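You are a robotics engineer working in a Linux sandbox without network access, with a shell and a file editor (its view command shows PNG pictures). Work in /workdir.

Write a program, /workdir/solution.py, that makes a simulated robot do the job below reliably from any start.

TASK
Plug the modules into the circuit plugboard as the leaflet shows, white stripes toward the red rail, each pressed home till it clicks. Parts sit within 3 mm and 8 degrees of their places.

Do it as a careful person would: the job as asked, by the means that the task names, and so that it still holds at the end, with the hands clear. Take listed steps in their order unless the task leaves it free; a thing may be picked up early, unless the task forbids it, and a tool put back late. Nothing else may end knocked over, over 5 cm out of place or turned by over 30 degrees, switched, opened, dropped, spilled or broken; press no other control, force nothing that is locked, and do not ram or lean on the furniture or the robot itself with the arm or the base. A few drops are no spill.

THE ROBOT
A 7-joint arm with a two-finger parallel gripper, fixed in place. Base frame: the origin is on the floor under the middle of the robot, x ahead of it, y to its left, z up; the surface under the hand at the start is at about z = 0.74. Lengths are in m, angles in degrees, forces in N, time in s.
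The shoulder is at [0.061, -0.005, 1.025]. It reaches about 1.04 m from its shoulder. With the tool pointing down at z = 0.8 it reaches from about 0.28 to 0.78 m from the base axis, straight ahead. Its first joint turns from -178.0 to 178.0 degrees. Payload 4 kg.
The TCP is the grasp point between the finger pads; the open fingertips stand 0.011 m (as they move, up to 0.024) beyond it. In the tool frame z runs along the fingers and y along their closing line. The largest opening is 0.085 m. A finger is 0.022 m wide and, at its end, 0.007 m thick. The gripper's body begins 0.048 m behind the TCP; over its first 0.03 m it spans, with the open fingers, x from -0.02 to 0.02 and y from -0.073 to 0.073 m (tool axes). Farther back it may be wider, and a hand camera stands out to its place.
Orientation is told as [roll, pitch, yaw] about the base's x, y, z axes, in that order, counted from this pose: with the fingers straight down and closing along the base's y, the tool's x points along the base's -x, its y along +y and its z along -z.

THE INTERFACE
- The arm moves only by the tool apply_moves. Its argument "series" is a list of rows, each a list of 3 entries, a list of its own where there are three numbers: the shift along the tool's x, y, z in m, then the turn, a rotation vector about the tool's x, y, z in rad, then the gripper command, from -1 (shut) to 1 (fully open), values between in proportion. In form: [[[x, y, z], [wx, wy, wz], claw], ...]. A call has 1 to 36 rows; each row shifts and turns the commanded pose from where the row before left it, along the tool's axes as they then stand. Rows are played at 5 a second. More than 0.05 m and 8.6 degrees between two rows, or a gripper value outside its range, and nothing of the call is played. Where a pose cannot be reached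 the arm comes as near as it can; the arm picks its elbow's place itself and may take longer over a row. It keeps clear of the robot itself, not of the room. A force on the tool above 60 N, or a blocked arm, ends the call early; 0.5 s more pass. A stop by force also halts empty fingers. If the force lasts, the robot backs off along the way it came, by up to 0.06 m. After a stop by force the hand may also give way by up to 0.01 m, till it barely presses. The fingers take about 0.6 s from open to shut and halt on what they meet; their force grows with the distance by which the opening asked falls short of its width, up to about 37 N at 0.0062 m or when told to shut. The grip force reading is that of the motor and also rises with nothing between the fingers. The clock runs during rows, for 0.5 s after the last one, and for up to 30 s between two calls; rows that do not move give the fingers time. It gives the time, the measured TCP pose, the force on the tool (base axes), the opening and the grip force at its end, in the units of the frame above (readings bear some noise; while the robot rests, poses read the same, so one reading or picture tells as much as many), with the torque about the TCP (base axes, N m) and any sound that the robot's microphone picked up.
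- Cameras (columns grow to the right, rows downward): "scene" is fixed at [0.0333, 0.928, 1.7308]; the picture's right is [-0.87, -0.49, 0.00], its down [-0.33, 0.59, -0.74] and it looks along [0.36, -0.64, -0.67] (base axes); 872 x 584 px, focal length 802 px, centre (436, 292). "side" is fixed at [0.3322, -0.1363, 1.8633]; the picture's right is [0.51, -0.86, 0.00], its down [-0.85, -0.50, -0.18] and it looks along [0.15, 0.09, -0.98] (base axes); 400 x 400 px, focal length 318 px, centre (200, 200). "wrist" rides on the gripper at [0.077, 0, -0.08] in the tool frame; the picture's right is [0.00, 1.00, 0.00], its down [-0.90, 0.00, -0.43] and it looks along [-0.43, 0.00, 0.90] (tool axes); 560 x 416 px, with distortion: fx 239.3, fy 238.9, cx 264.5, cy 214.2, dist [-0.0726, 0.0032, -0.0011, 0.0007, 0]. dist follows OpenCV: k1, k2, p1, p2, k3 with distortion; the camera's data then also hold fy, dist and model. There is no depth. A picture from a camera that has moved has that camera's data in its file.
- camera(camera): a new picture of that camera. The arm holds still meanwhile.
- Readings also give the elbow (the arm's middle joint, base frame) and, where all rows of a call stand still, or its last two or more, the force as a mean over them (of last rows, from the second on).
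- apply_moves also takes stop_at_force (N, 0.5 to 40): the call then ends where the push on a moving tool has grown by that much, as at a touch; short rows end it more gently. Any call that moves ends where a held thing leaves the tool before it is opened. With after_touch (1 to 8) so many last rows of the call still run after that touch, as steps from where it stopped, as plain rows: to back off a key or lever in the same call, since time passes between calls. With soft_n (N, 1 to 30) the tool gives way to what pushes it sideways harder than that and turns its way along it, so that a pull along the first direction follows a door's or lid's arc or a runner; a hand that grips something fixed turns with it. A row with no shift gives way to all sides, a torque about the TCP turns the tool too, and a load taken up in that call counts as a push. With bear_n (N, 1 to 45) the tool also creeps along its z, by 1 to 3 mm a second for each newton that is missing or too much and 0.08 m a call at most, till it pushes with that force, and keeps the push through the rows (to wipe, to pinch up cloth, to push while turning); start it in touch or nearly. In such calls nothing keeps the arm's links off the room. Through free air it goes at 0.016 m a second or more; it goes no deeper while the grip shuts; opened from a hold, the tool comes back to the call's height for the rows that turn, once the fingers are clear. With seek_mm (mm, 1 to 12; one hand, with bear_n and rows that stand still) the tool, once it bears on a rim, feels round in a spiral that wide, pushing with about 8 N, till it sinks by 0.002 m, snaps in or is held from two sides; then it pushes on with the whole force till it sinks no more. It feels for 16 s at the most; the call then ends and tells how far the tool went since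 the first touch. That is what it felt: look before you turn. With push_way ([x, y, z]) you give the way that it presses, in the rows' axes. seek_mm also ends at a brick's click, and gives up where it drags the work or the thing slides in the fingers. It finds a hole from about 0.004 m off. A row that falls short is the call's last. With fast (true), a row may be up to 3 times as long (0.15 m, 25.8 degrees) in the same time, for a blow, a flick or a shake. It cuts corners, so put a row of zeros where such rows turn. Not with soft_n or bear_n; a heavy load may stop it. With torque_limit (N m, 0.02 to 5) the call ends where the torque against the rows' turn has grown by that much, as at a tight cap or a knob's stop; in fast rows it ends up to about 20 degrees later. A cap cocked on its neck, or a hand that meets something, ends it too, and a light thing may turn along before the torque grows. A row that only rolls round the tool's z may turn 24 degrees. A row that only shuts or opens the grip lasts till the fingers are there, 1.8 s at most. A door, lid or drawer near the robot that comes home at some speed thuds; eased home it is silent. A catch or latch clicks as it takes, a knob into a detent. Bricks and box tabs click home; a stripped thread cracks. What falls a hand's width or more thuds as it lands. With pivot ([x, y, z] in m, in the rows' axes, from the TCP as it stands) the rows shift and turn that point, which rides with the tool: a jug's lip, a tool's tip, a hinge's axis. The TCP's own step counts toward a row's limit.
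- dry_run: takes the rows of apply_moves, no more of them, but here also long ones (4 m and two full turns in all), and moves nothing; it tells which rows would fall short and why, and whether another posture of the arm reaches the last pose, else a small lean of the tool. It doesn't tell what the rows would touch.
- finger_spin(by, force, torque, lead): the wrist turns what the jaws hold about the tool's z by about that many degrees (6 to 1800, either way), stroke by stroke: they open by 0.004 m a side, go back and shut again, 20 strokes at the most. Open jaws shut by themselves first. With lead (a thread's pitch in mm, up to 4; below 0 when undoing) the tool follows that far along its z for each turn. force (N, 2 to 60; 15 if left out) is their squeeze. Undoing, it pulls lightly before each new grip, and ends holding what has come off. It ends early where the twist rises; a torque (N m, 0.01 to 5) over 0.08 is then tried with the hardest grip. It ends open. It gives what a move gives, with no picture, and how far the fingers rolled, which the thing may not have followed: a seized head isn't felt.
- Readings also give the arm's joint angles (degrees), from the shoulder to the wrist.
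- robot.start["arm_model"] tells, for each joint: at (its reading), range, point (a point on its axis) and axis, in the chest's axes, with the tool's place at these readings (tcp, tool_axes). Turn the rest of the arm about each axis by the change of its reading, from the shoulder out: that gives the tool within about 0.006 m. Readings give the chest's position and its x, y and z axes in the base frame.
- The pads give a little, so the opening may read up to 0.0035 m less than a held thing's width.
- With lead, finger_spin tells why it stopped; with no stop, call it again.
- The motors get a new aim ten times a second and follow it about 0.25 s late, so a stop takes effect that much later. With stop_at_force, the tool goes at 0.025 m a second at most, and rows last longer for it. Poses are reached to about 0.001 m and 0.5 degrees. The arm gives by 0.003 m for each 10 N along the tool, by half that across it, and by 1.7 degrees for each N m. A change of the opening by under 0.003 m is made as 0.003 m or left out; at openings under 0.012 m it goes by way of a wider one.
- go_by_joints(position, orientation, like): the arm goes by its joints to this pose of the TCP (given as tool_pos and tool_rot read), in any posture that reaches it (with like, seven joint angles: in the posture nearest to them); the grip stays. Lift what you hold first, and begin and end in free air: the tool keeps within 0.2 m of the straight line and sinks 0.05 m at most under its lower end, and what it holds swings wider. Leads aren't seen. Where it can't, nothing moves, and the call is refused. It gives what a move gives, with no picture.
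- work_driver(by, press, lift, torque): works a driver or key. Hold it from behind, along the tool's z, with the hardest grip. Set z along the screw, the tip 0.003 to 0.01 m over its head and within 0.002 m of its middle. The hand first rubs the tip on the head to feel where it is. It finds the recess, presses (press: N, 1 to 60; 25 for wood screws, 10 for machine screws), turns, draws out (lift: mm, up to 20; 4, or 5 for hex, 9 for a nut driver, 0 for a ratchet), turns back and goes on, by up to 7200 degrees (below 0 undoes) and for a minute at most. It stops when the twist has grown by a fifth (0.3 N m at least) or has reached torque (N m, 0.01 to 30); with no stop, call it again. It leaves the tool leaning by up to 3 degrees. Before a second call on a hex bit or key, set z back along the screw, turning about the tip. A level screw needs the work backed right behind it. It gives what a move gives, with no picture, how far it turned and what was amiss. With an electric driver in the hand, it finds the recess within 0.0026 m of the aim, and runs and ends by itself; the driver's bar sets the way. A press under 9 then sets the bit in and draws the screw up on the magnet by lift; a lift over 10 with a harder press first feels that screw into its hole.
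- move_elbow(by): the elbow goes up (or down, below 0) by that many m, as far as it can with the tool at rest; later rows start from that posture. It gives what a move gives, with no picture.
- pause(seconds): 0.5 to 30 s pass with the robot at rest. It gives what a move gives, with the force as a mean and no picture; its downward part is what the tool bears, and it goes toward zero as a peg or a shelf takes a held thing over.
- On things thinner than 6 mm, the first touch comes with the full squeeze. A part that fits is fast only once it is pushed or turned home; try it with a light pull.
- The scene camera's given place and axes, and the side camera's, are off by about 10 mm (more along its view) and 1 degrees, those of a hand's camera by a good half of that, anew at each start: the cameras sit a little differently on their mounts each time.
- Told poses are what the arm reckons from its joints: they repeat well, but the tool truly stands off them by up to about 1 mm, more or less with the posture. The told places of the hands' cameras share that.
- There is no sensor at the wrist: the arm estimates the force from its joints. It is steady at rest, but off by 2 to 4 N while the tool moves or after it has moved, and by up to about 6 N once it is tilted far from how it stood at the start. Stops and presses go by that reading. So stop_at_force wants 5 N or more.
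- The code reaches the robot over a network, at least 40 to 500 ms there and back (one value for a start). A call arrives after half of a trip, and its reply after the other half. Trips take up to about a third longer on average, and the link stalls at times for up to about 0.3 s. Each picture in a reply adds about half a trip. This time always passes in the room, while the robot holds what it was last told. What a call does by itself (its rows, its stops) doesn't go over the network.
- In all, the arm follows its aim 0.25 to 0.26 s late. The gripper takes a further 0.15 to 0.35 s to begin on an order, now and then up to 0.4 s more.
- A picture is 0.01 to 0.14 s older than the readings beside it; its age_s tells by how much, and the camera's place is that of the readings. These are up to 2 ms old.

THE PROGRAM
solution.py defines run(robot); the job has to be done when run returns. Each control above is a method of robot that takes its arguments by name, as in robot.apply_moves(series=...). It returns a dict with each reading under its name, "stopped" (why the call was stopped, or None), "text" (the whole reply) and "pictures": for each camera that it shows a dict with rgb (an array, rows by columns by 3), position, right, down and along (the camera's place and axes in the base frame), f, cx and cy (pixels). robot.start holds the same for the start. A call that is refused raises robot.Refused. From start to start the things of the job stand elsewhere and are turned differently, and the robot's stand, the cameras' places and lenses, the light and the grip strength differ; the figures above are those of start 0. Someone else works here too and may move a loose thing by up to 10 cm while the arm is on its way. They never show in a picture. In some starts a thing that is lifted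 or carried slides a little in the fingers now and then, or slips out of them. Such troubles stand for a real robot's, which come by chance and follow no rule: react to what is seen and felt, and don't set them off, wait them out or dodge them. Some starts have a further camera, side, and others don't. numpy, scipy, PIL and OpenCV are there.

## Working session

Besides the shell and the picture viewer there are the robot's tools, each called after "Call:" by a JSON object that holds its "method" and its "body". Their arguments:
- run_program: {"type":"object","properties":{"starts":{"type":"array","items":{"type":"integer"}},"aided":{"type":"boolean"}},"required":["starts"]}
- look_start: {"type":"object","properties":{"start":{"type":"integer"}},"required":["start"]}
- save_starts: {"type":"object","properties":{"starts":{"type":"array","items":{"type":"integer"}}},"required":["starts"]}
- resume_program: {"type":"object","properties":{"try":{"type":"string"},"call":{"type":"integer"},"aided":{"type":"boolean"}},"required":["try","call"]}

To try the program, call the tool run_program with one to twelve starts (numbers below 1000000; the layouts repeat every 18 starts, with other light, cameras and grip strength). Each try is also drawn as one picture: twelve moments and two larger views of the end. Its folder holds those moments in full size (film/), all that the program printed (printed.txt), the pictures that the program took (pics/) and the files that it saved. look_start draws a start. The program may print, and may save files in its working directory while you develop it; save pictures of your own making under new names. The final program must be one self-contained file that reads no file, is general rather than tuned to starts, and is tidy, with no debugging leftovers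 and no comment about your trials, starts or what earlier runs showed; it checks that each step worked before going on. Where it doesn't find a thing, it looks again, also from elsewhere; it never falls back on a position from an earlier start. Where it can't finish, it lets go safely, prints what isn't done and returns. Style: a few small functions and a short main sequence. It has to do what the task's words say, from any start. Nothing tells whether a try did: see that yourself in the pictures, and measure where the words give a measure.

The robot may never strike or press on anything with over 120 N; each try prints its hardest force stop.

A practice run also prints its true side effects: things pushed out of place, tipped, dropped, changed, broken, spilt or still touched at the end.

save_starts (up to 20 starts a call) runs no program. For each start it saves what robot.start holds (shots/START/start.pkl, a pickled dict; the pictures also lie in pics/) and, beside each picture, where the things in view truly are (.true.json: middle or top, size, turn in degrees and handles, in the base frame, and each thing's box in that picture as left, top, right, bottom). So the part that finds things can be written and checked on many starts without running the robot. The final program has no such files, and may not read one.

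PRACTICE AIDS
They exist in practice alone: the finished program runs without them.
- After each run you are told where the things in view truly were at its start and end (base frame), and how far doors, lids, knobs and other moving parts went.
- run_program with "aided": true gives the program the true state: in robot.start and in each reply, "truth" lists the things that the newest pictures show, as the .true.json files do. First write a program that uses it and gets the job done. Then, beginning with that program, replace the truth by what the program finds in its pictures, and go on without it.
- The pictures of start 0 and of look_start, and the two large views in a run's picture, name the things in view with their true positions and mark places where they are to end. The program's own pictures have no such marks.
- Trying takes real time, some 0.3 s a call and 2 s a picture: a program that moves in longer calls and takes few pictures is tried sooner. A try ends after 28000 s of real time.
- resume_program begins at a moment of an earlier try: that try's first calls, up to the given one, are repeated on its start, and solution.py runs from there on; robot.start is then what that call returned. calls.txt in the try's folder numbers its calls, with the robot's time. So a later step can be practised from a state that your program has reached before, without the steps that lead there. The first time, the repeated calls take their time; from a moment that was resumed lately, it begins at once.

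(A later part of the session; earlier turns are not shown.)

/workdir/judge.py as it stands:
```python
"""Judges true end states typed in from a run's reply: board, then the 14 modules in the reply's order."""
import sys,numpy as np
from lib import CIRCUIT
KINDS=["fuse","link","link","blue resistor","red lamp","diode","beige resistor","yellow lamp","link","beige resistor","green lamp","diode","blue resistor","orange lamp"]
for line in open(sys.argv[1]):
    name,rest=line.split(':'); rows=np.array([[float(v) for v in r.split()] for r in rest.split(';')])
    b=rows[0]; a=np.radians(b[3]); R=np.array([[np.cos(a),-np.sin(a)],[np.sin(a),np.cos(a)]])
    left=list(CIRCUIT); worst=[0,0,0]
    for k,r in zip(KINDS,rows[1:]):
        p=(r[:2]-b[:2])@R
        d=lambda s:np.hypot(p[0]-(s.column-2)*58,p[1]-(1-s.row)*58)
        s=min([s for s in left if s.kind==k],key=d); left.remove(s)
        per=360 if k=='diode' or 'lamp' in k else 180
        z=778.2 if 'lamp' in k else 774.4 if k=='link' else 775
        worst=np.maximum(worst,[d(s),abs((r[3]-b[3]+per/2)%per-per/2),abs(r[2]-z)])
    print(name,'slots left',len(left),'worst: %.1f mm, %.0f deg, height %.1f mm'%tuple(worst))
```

Call:
{"method": "run_program", "body": {"starts": [900009,900010,900011,900012,900013,900014,900015,900016,900017]}}

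```text
start 900009: the program ran to its end; ended at 1416 s after 753 calls; force stops 0; side effects: none; picture: runs/045_start900009/film.png
truly, at the start (base frame, m): circuit plugboard middle [0.611, -0.035, 0.755], turned -93.0 degrees; fuse module middle [0.762, 0.215, 0.764], turned 169.0 degrees; link module middle [0.582, -0.495, 0.752], turned 110.0 degrees; link module middle [0.665, -0.285, 0.765], turned -90.0 degrees; blue resistor module middle [0.402, 0.398, 0.751], turned -12.0 degrees; red lamp module middle [0.67, 0.221, 0.769], turned -91.0 degrees; diode module middle [0.517, 0.412, 0.762], turned -85.0 degrees; beige resistor module middle [0.419, -0.221, 0.751], turned 87.0 degrees; yellow lamp module middle [0.53, 0.223, 0.769], turned -91.0 degrees; link module middle [0.778, -0.303, 0.759], turned 0.0 degrees; beige resistor module middle [0.72, 0.485, 0.758], turned -19.0 degrees; green lamp module middle [0.595, -0.415, 0.769], turned 90.0 degrees; diode module middle [0.525, -0.415, 0.766], turned -90.0 degrees; blue resistor module middle [0.525, -0.35, 0.766], turned -90.0 degrees; orange lamp module middle [0.571, 0.172, 0.759], turned -91.0 degrees; right module tray middle [0.615, -0.35, 0.75], turned -90.0 degrees
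truly, at the end (base frame, m): circuit plugboard middle [0.61, -0.035, 0.755], turned -93.0 degrees; fuse module middle [0.674, 0.078, 0.775], turned -93.0 degrees; link module middle [0.665, -0.096, 0.774], turned 87.0 degrees; link module middle [0.617, 0.081, 0.774], turned -93.0 degrees; blue resistor module middle [0.603, -0.151, 0.775], turned -93.0 degrees; red lamp module middle [0.555, 0.026, 0.778], turned -93.0 degrees; diode module middle [0.661, -0.154, 0.775], turned -93.0 degrees; beige resistor module middle [0.61, -0.035, 0.775], turned -93.0 degrees; yellow lamp module middle [0.552, -0.032, 0.778], turned -93.0 degrees; link module middle [0.671, 0.02, 0.774], turned -93.0 degrees; beige resistor module middle [0.607, -0.093, 0.775], turned -93.0 degrees; green lamp module middle [0.549, -0.089, 0.778], turned -93.0 degrees; diode module middle [0.668, -0.038, 0.775], turned -93.0 degrees; blue resistor module middle [0.613, 0.023, 0.775], turned -93.0 degrees; orange lamp module middle [0.545, -0.147, 0.778], turned -93.0 degrees; left module tray middle [0.621, 0.287, 0.75], turned -91.0 degrees
Step 5: the move ended early: stopped in row 15: the held thing left the tool.
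Step 10: the beige resistor isn't under the fingers.
All modules are plugged in and sit home.

start 900010: the program ran to its end; ended at 1289 s after 730 calls; force stops 0; side effects: none; picture: runs/045_start900010/film.png
truly, at the start (base frame, m): circuit plugboard middle [0.599, 0.077, 0.755], turned -89.0 degrees; fuse module middle [0.597, 0.508, 0.764], turned 73.0 degrees; link module middle [0.584, -0.136, 0.76], turned 90.0 degrees; link module middle [0.665, -0.185, 0.765], turned -90.0 degrees; blue resistor module middle [0.534, 0.393, 0.766], turned -90.0 degrees; red lamp module middle [0.543, 0.25, 0.756], turned -87.0 degrees; diode module middle [0.534, 0.458, 0.766], turned -90.0 degrees; beige resistor module middle [0.496, -0.108, 0.752], turned 71.0 degrees; yellow lamp module middle [0.534, 0.328, 0.769], turned -90.0 degrees; link module middle [0.566, -0.365, 0.76], turned 90.0 degrees; beige resistor module middle [0.666, 0.511, 0.76], turned -90.0 degrees; green lamp module middle [0.625, -0.368, 0.76], turned -90.0 degrees; diode module middle [0.525, -0.315, 0.766], turned -90.0 degrees; blue resistor module middle [0.525, -0.25, 0.766], turned -90.0 degrees; orange lamp module middle [0.604, 0.393, 0.769], turned -90.0 degrees; right module tray middle [0.615, -0.25, 0.75], turned -90.0 degrees
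truly, at the end (base frame, m): circuit plugboard middle [0.599, 0.076, 0.755], turned -89.0 degrees; fuse module middle [0.655, 0.193, 0.775], turned -89.0 degrees; link module middle [0.656, 0.135, 0.774], turned 91.0 degrees; link module middle [0.597, 0.192, 0.774], turned -89.0 degrees; blue resistor module middle [0.601, -0.04, 0.775], turned 91.0 degrees; red lamp module middle [0.54, 0.133, 0.778], turned -89.0 degrees; diode module middle [0.659, -0.039, 0.775], turned -89.0 degrees; beige resistor module middle [0.6, 0.018, 0.775], turned -89.0 degrees; yellow lamp module middle [0.541, 0.075, 0.778], turned -89.0 degrees; link module middle [0.658, 0.019, 0.774], turned -89.0 degrees; beige resistor module middle [0.599, 0.076, 0.775], turned -89.0 degrees; green lamp module middle [0.542, 0.017, 0.778], turned -89.0 degrees; diode module middle [0.657, 0.077, 0.775], turned -89.0 degrees; blue resistor module middle [0.598, 0.134, 0.775], turned 91.0 degrees; orange lamp module middle [0.543, -0.041, 0.778], turned -89.0 degrees; right module tray middle [0.615, -0.25, 0.75], turned -90.0 degrees
All modules are plugged in and sit home.

start 900011: the program ran to its end; ended at 1249 s after 867 calls; force stops 0; side effects: none; picture: runs/045_start900011/film.png
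truly, at the start (base frame, m): circuit plugboard middle [0.609, 0.105, 0.755], turned -179.0 degrees; fuse module middle [0.595, 0.325, 0.766], turned -90.0 degrees; link module middle [0.595, -0.25, 0.765], turned -90.0 degrees; link module middle [0.665, -0.185, 0.765], turned -90.0 degrees; blue resistor module middle [0.491, 0.499, 0.764], turned 106.0 degrees; red lamp module middle [0.755, 0.36, 0.768], turned 67.0 degrees; diode module middle [0.525, 0.455, 0.766], turned -90.0 degrees; beige resistor module middle [0.494, -0.126, 0.762], turned -91.0 degrees; yellow lamp module middle [0.525, 0.325, 0.769], turned -90.0 degrees; link module middle [0.612, -0.367, 0.76], turned -90.0 degrees; beige resistor module middle [0.645, 0.527, 0.76], turned 90.0 degrees; green lamp module middle [0.581, -0.095, 0.751], turned -63.0 degrees; diode module middle [0.525, -0.315, 0.766], turned -90.0 degrees; blue resistor module middle [0.525, -0.25, 0.766], turned -90.0 degrees; orange lamp module middle [0.595, 0.39, 0.769], turned -90.0 degrees; right module tray middle [0.615, -0.25, 0.75], turned -90.0 degrees
truly, at the end (base frame, m): circuit plugboard middle [0.609, 0.104, 0.755], turned -179.0 degrees; fuse module middle [0.726, 0.05, 0.775], turned -179.0 degrees; link module middle [0.668, 0.048, 0.774], turned 1.0 degrees; link module middle [0.725, 0.107, 0.774], turned -179.0 degrees; blue resistor module middle [0.493, 0.102, 0.775], turned -179.0 degrees; red lamp module middle [0.665, 0.164, 0.778], turned -179.0 degrees; diode module middle [0.61, 0.046, 0.775], turned -179.0 degrees; beige resistor module middle [0.609, 0.105, 0.775], turned 1.0 degrees; yellow lamp module middle [0.607, 0.163, 0.778], turned -179.0 degrees; link module middle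 [0.552, 0.045, 0.774], turned -179.0 degrees; beige resistor module middle [0.551, 0.103, 0.775], turned 1.0 degrees; green lamp module middle [0.549, 0.161, 0.778], turned -179.0 degrees; diode module middle [0.494, 0.043, 0.775], turned -178.0 degrees; blue resistor module middle [0.667, 0.106, 0.775], turned 1.0 degrees; orange lamp module middle [0.491, 0.16, 0.778], turned -179.0 degrees; right module tray middle [0.615, -0.25, 0.75], turned -90.0 degrees
Step 5: the link isn't under the fingers.
Step 11: the move ended early: stopped in row 8: the held thing left the tool.
Step 11: the link isn't under the fingers.
Step 11: the link isn't where it was.
Step 11: no grip leads to the slot.
All modules are plugged in and sit home.

start 900012: the program ran to its end; ended at 940 s after 663 calls; force stops 0; side effects: none; picture: runs/045_start900012/film.png
truly, at the start (base frame, m): circuit plugboard middle [0.596, 0.186, 0.755], turned -176.0 degrees; fuse module middle [0.595, 0.425, 0.766], turned -90.0 degrees; link module middle [0.743, -0.04, 0.757], turned 84.0 degrees; link module middle [0.56, -0.032, 0.756], turned 93.0 degrees; blue resistor module middle [0.433, 0.597, 0.751], turned 158.0 degrees; red lamp module middle [0.665, 0.425, 0.769], turned -90.0 degrees; diode module middle [0.525, 0.555, 0.766], turned -90.0 degrees; beige resistor module middle [0.51, -0.268, 0.756], turned 120.0 degrees; yellow lamp module middle [0.504, 0.597, 0.767], turned -92.0 degrees; link module middle [0.595, -0.085, 0.765], turned -90.0 degrees; beige resistor module middle [0.61, 0.692, 0.758], turned 14.0 degrees; green lamp module middle [0.626, -0.33, 0.751], turned 90.0 degrees; diode module middle [0.525, -0.215, 0.766], turned -90.0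 degrees; blue resistor module middle [0.525, -0.15, 0.766], turned -90.0 degrees; orange lamp module middle [0.582, 0.378, 0.767], turned 80.0 degrees; right module tray middle [0.615, -0.15, 0.75], turned -90.0 degrees
truly, at the end (base frame, m): circuit plugboard middle [0.595, 0.186, 0.755], turned -176.0 degrees; fuse module middle [0.715, 0.137, 0.775], turned 4.0 degrees; link module middle [0.658, 0.132, 0.775], turned -176.0 degrees; link module middle [0.542, 0.124, 0.774], turned 4.0 degrees; blue resistor module middle [0.48, 0.178, 0.775], turned 4.0 degrees; red lamp module middle [0.649, 0.249, 0.778], turned -176.0 degrees; diode module middle [0.6, 0.128, 0.775], turned -176.0 degrees; beige resistor module middle [0.595, 0.187, 0.775], turned -176.0 degrees; yellow lamp module middle [0.591, 0.244, 0.778], turned -176.0 degrees; link module middle [0.711, 0.195, 0.774], turned -176.0 degrees; beige resistor module middle [0.537, 0.182, 0.775], turned -176.0 degrees; green lamp module middle [0.533, 0.24, 0.778], turned -176.0 degrees; diode module middle [0.484, 0.119, 0.775], turned -176.0 degrees; blue resistor module middle [0.653, 0.191, 0.775], turned 4.0 degrees; orange lamp module middle [0.475, 0.235, 0.778], turned -176.0 degrees; right module tray middle [0.615, -0.15, 0.75], turned -90.0 degrees
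All modules are plugged in and sit home.

start 900013: the program ran to its end; ended at 903 s after 629 calls; force stops 2, the hardest at 60 N; side effects: none; picture: runs/045_start900013/film.png
truly, at the start (base frame, m): circuit plugboard middle [0.676, 0.052, 0.755], turned -91.0 degrees; fuse module middle [0.609, 0.274, 0.756], turned -154.0 degrees; link module middle [0.836, -0.181, 0.759], turned -6.0 degrees; link module middle [0.653, -0.135, 0.759], turned 90.0 degrees; blue resistor module middle [0.575, 0.39, 0.766], turned -90.0 degrees; red lamp module middle [0.715, 0.325, 0.769], turned -90.0 degrees; diode module middle [0.575, 0.455, 0.766], turned -90.0 degrees; beige resistor module middle [0.505, -0.055, 0.758], turned -162.0 degrees; yellow lamp module middle [0.575, 0.325, 0.769], turned -90.0 degrees; link module middle [0.645, -0.185, 0.765], turned -90.0 degrees; beige resistor module middle [0.711, 0.567, 0.751], turned 23.0 degrees; green lamp module middle [0.672, -0.396, 0.752], turned -100.0 degrees; diode module middle [0.575, -0.315, 0.766], turned -90.0 degrees; blue resistor module middle [0.575, -0.25, 0.766], turned -90.0 degrees; orange lamp module middle [0.645, 0.39, 0.769], turned -90.0 degrees; right module tray middle [0.665, -0.25, 0.75], turned -90.0 degrees
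truly, at the end (base frame, m): circuit plugboard middle [0.675, 0.052, 0.755], turned -91.0 degrees; fuse module middle [0.735, 0.167, 0.775], turned -91.0 degrees; link module middle [0.733, -0.007, 0.774], turned -91.0 degrees; link module middle [0.734, 0.109, 0.775], turned 89.0 degrees; blue resistor module middle [0.674, -0.064, 0.775], turned -91.0 degrees; red lamp module middle [0.618, 0.11, 0.778], turned -91.0 degrees; diode module middle [0.732, -0.065, 0.775], turned -91.0 degrees; beige resistor module middle [0.675, -0.006, 0.775], turned -91.0 degrees; yellow lamp module middle [0.617, 0.052, 0.778], turned -91.0 degrees; link module middle [0.677, 0.168, 0.774], turned -91.0 degrees; beige resistor module middle [0.676, 0.052, 0.775], turned -91.0 degrees; green lamp module middle [0.617, -0.006, 0.778], turned -91.0 degrees; diode module middle [0.734, 0.051, 0.775], turned -91.0 degrees; blue resistor module middle [0.676, 0.11, 0.775], turned -91.0 degrees; orange lamp module middle [0.616, -0.064, 0.778], turned -91.0 degrees
All modules are plugged in and sit home.

start 900014: the program ran to its end; ended at 981 s after 619 calls; force stops 0; side effects: none; picture: runs/045_start900014/film.png
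truly, at the start (base frame, m): circuit plugboard middle [0.606, -0.006, 0.755], turned -10.0 degrees; fuse module middle [0.595, 0.275, 0.766], turned -90.0 degrees; link module middle [0.577, -0.19, 0.764], turned 18.0 degrees; link module middle [0.665, -0.235, 0.765], turned -90.0 degrees; blue resistor module middle [0.525, 0.34, 0.766], turned -90.0 degrees; red lamp module middle [0.571, 0.226, 0.768], turned 170.0 degrees; diode module middle [0.408, 0.44, 0.751], turned 81.0 degrees; beige resistor module middle [0.396, -0.368, 0.751], turned -114.0 degrees; yellow lamp module middle [0.525, 0.275, 0.769], turned -90.0 degrees; link module middle [0.595, -0.235, 0.765], turned -90.0 degrees; beige resistor module middle [0.684, 0.525, 0.758], turned -43.0 degrees; green lamp module middle [0.675, -0.45, 0.752], turned -123.0 degrees; diode module middle [0.525, -0.365, 0.766], turned -90.0 degrees; blue resistor module middle [0.525, -0.3, 0.766], turned -90.0 degrees; orange lamp module middle [0.595, 0.34, 0.769], turned -90.0 degrees; left module tray middle [0.615, 0.34, 0.75], turned -90.0 degrees
truly, at the end (base frame, m): circuit plugboard middle [0.605, -0.006, 0.755], turned -10.0 degrees; fuse module middle [0.5, 0.071, 0.775], turned 170.0 degrees; link module middle [0.672, 0.042, 0.774], turned 170.0 degrees; link module middle [0.558, 0.06, 0.774], turned 170.0 degrees; blue resistor module middle [0.719, -0.026, 0.775], turned -10.0 degrees; red lamp module middle [0.538, -0.054, 0.778], turned -10.0 degrees; diode module middle [0.729, 0.032, 0.775], turned -10.0 degrees; beige resistor module middle [0.605, -0.006, 0.775], turned -10.0 degrees; yellow lamp module middle [0.596, -0.063, 0.778], turned -10.0 degrees; link module middle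 [0.491, 0.014, 0.774], turned 170.0 degrees; beige resistor module middle [0.662, -0.015, 0.775], turned -10.0 degrees; green lamp module middle [0.653, -0.072, 0.778], turned -10.0 degrees; diode module middle [0.615, 0.051, 0.775], turned -10.0 degrees; blue resistor module middle [0.548, 0.004, 0.775], turned -10.0 degrees; orange lamp module middle [0.71, -0.082, 0.778], turned -10.0 degrees; right module tray middle [0.615, -0.3, 0.75], turned -90.0 degrees
All modules are plugged in and sit home.

start 900015: the program ran to its end; ended at 1076 s after 710 calls; force stops 0; side effects: none; picture: runs/045_start900015/film.png
truly, at the start (base frame, m): circuit plugboard middle [0.66, 0.063, 0.755], turned -89.0 degrees; fuse module middle [0.595, 0.325, 0.766], turned -90.0 degrees; link module middle [0.595, -0.25, 0.765], turned -90.0 degrees; link module middle [0.665, -0.185, 0.765], turned -90.0 degrees; blue resistor module middle [0.525, 0.39, 0.766], turned -90.0 degrees; red lamp module middle [0.671, 0.5, 0.768], turned -164.0 degrees; diode module middle [0.385, 0.533, 0.758], turned 75.0 degrees; beige resistor module middle [0.45, -0.111, 0.751], turned 15.0 degrees; yellow lamp module middle [0.525, 0.325, 0.769], turned -90.0 degrees; link module middle [0.595, -0.185, 0.765], turned -90.0 degrees; beige resistor module middle [0.543, 0.567, 0.751], turned 147.0 degrees; green lamp module middle [0.571, -0.118, 0.762], turned -90.0 degrees; diode module middle [0.466, -0.344, 0.762], turned 179.0 degrees; blue resistor module middle [0.525, -0.25, 0.766], turned -90.0 degrees; orange lamp module middle [0.557, 0.253, 0.762], turned -104.0 degrees; left module tray middle [0.615, 0.39, 0.75], turned -90.0 degrees
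truly, at the end (base frame, m): circuit plugboard middle [0.657, 0.062, 0.755], turned -89.0 degrees; fuse module middle [0.714, 0.178, 0.775], turned 91.0 degrees; link module middle [0.715, 0.12, 0.774], turned -89.0 degrees; link module middle [0.656, 0.178, 0.774], turned -89.0 degrees; blue resistor module middle [0.657, 0.12, 0.775], turned -89.0 degrees; red lamp module middle [0.598, 0.119, 0.778], turned -89.0 degrees; diode module middle [0.717, -0.054, 0.775], turned -89.0 degrees; beige resistor module middle [0.658, 0.004, 0.775], turned -89.0 degrees; yellow lamp module middle [0.599, 0.061, 0.778], turned -89.0 degrees; link module middle [0.716, 0.004, 0.774], turned -89.0 degrees; beige resistor module middle [0.657, 0.062, 0.775], turned -89.0 degrees; green lamp module middle [0.6, 0.003, 0.778], turned -89.0 degrees; diode module middle [0.715, 0.062, 0.775], turned -89.0 degrees; blue resistor module middle [0.659, -0.054, 0.775], turned -89.0 degrees; orange lamp module middle [0.601, -0.055, 0.778], turned -89.0 degrees; left module tray middle [0.615, 0.39, 0.75], turned -90.0 degrees
Step 1: the move ended early: stopped in row 12: the held thing left the tool.
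Step 9: the fingers met something.
Step 9: the green lamp isn't under the fingers.
All modules are plugged in and sit home.

start 900016: the program ran to its end; ended at 970 s after 675 calls; force stops 2, the hardest at 60 N; side effects: none; picture: runs/045_start900016/film.png
truly, at the start (base frame, m): circuit plugboard middle [0.615, -0.011, 0.755], turned -90.0 degrees; fuse module middle [0.781, 0.183, 0.758], turned 174.0 degrees; link module middle [0.634, -0.468, 0.761], turned -90.0 degrees; link module middle [0.665, -0.285, 0.765], turned -90.0 degrees; blue resistor module middle [0.525, 0.29, 0.766], turned -90.0 degrees; red lamp module middle [0.665, 0.225, 0.769], turned -90.0 degrees; diode module middle [0.379, 0.405, 0.758], turned 76.0 degrees; beige resistor module middle [0.525, -0.285, 0.766], turned 90.0 degrees; yellow lamp module middle [0.525, 0.225, 0.769], turned -90.0 degrees; link module middle [0.595, -0.285, 0.765], turned -90.0 degrees; beige resistor module middle [0.685, 0.45, 0.751], turned 159.0 degrees; green lamp module middle [0.566, -0.236, 0.767], turned 82.0 degrees; diode module middle [0.525, -0.415, 0.766], turned -90.0 degrees; blue resistor module middle [0.525, -0.35, 0.766], turned -90.0 degrees; orange lamp module middle [0.606, 0.406, 0.759], turned 90.0 degrees; left module tray middle [0.615, 0.29, 0.75], turned -90.0 degrees
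truly, at the end (base frame, m): circuit plugboard middle [0.615, -0.011, 0.755], turned -90.0 degrees; fuse module middle [0.673, 0.105, 0.775], turned 90.0 degrees; link module middle [0.673, -0.069, 0.774], turned 90.0 degrees; link module middle [0.615, 0.105, 0.774], turned -90.0 degrees; blue resistor module middle [0.615, -0.127, 0.775], turned 90.0 degrees; red lamp module middle [0.557, 0.047, 0.778], turned -90.0 degrees; diode module middle [0.673, -0.127, 0.775], turned -90.0 degrees; beige resistor module middle [0.615, -0.011, 0.775], turned 90.0 degrees; yellow lamp module middle [0.557, -0.011, 0.778], turned -90.0 degrees; link module middle [0.673, 0.047, 0.775], turned -90.0 degrees; beige resistor module middle [0.615, -0.069, 0.775], turned -90.0 degrees; green lamp module middle [0.557, -0.069, 0.778], turned -90.0 degrees; diode module middle [0.673, -0.011, 0.775], turned -90.0 degrees; blue resistor module middle [0.615, 0.047, 0.775], turned -90.0 degrees; orange lamp module middle [0.557, -0.127, 0.778], turned -90.0 degrees; left module tray middle [0.615, 0.29, 0.75], turned -90.0 degrees
truly, parts that move: black player clock key slides from 0 (shut) to 3 (open) mm: -0 at the start, -0 to -0 on the way, -0 at the end
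Step 2: the move ended early: stopped in row 1: the held thing left the tool.
All modules are plugged in and sit home.

start 900017: the program ran to its end; ended at 1476 s after 842 calls; force stops 1, the hardest at 60 N; side effects: none; picture: runs/045_start900017/film.png
truly, at the start (base frame, m): circuit plugboard middle [0.691, 0.067, 0.755], turned -90.0 degrees; fuse module middle [0.683, 0.507, 0.76], turned 90.0 degrees; link module middle [0.805, -0.13, 0.762], turned -177.0 degrees; link module middle [0.715, -0.185, 0.765], turned -90.0 degrees; blue resistor module middle [0.575, 0.39, 0.766], turned -90.0 degrees; red lamp module middle [0.802, 0.28, 0.76], turned 180.0 degrees; diode module middle [0.474, 0.491, 0.751], turned 103.0 degrees; beige resistor module middle [0.524, -0.13, 0.762], turned 168.0 degrees; yellow lamp module middle [0.575, 0.325, 0.769], turned -90.0 degrees; link module middle [0.645, -0.185, 0.765], turned -90.0 degrees; beige resistor module middle [0.645, 0.564, 0.751], turned 59.0 degrees; green lamp module middle [0.636, -0.375, 0.762], turned -89.0 degrees; diode module middle [0.474, -0.327, 0.751], turned -174.0 degrees; blue resistor module middle [0.575, -0.25, 0.766], turned -90.0 degrees; orange lamp module middle [0.62, 0.275, 0.767], turned 110.0 degrees
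truly, at the end (base frame, m): circuit plugboard middle [0.691, 0.068, 0.755], turned -90.0 degrees; fuse module middle [0.749, 0.184, 0.775], turned 90.0 degrees; link module middle [0.749, 0.01, 0.774], turned -90.0 degrees; link module middle [0.749, 0.126, 0.774], turned -90.0 degrees; blue resistor module middle [0.691, -0.048, 0.775], turned 90.0 degrees; red lamp module middle [0.633, 0.125, 0.778], turned -90.0 degrees; diode module middle [0.75, -0.048, 0.775], turned -90.0 degrees; beige resistor module middle [0.691, 0.068, 0.775], turned 90.0 degrees; yellow lamp module middle [0.633, 0.067, 0.778], turned -90.0 degrees; link module middle [0.691, 0.184, 0.774], turned -90.0 degrees; beige resistor module middle [0.691, 0.01, 0.775], turned -90.0 degrees; green lamp module middle [0.633, 0.009, 0.778], turned -90.0 degrees; diode module middle [0.749, 0.068, 0.775], turned -90.0 degrees; blue resistor module middle [0.691, 0.126, 0.775], turned -90.0 degrees; orange lamp module middle [0.634, -0.049, 0.778], turned -90.0 degrees
Step 8: the diode isn't under the fingers.
Step 12: the orange lamp isn't under the fingers.
All modules are plugged in and sit home.
```

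```bash
cd /workdir && cat > end045.txt <<'E'
900009:610 -35 755 -93;674 78 775 -93;665 -96 774 87;617 81 774 -93;603 -151 775 -93;555 26 778 -93;661 -154 775 -93;610 -35 775 -93;552 -32 778 -93;671 20 774 -93;607 -93 775 -93;549 -89 778 -93;668 -38 775 -93;613 23 775 -93;545 -147 778 -93
900010:599 76 755 -89;655 193 775 -89;656 135 774 91;597 192 774 -89;601 -40 775 91;540 133 778 -89;659 -39 775 -89;600 18 775 -89;541 75 778 -89;658 19 774 -89;599 76 775 -89;542 17 778 -89;657 77 775 -89;598 134 775 91;543 -41 778 -89
900011:609 104 755 -179;726 50 775 -179;668 48 774 1;725 107 774 -179;493 102 775 -179;665 164 778 -179;610 46 775 -179;609 105 775 1;607 163 778 -179;552 45 774 -179;551 103 775 1;549 161 778 -179;494 43 775 -178;667 106 775 1;491 160 778 -179
900012:595 186 755 -176;715 137 775 4;658 132 775 -176;542 124 774 4;480 178 775 4;649 249 778 -176;600 128 775 -176;595 187 775 -176;591 244 778 -176;711 195 774 -176;537 182 775 -176;533 240 778 -176;484 119 775 -176;653 191 775 4;475 235 778 -176
900013:675 52 755 -91;735 167 775 -91;733 -7 774 -91;734 109 775 89;674 -64 775 -91;618 110 778 -91;732 -65 775 -91;675 -6 775 -91;617 52 778 -91;677 168 774 -91;676 52 775 -91;617 -6 778 -91;734 51 775 -91;676 110 775 -91;616 -64 778 -91
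900014:605 -6 755 -10;500 71 775 170;672 42 774 170;558 60 774 170;719 -26 775 -10;538 -54 778 -10;729 32 775 -10;605 -6 775 -10;596 -63 778 -10;491 14 774 170;662 -15 775 -10;653 -72 778 -10;615 51 775 -10;548 4 775 -10;710 -82 778 -10
900015:657 62 755 -89;714 178 775 91;715 120 774 -89;656 178 774 -89;657 120 775 -89;598 119 778 -89;717 -54 775 -89;658 4 775 -89;599 61 778 -89;716 4 774 -89;657 62 775 -89;600 3 778 -89;715 62 775 -89;659 -54 775 -89;601 -55 778 -89
900016:615 -11 755 -90;673 105 775 90;673 -69 774 90;615 105 774 -90;615 -127 775 90;557 47 778 -90;673 -127 775 -90;615 -11 775 90;557 -11 778 -90;673 47 775 -90;615 -69 775 -90;557 -69 778 -90;673 -11 775 -90;615 47 775 -90;557 -127 778 -90
900017:691 68 755 -90;749 184 775 90;749 10 774 -90;749 126 774 -90;691 -48 775 90;633 125 778 -90;750 -48 775 -90;691 68 775 90;633 67 778 -90;691 184 774 -90;691 10 775 -90;633 9 778 -90;749 68 775 -90;691 126 775 -90;634 -49 778 -90
E
python3 judge.py end045.txt; cmp solution.py solution_final_candidate3.py && echo unchanged; echo drops:; grep -c "left the tool" runs/04[45]_*/printed.txt | grep -v ":0"; echo relooks:; grep -lE "isn't under|isn't where|to be seen" runs/04[45]_*/printed.txt; grep -E "met something|no grip" runs/04[45]_*/printed.txt
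```

```text
900009 slots left 0 worst: 1.3 mm, 0 deg, height 0.4 mm
900010 slots left 0 worst: 0.0 mm, 0 deg, height 0.4 mm
900011 slots left 0 worst: 2.0 mm, 1 deg, height 0.4 mm
900012 slots left 0 worst: 1.2 mm, 0 deg, height 0.6 mm
900013 slots left 0 worst: 1.4 mm, 0 deg, height 0.6 mm
900014 slots left 0 worst: 1.5 mm, 0 deg, height 0.4 mm
900015 slots left 0 worst: 1.4 mm, 0 deg, height 0.4 mm
900016 slots left 0 worst: 0.0 mm, 0 deg, height 0.6 mm
900017 slots left 0 worst: 1.4 mm, 0 deg, height 0.4 mm
unchanged
drops:
runs/044_start900002/printed.txt:1
runs/044_start900006/printed.txt:1
runs/045_start900009/printed.txt:1
runs/045_start900011/printed.txt:1
runs/045_start900015/printed.txt:1
runs/045_start900016/printed.txt:1
relooks:
runs/044_start900000/printed.txt
runs/044_start900002/printed.txt
runs/044_start900008/printed.txt
runs/045_start900009/printed.txt
runs/045_start900011/printed.txt
runs/045_start900015/printed.txt
runs/045_start900017/printed.txt
runs/045_start900011/printed.txt:Step 11: no grip leads to the slot.
runs/045_start900015/printed.txt:Step 9: the fingers met something.
```

View /workdir/runs/045_start900011/film.png

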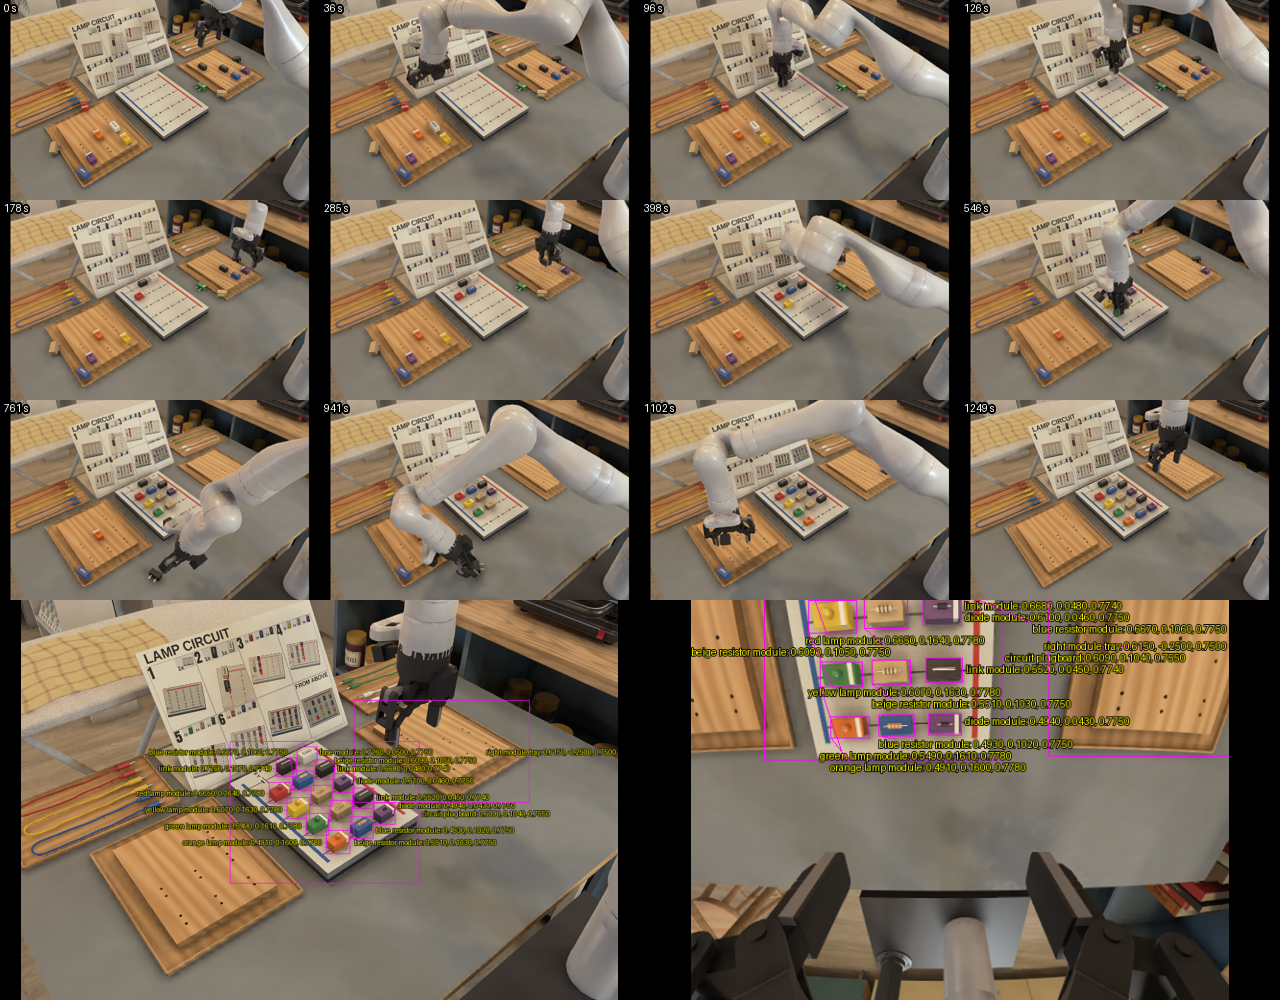

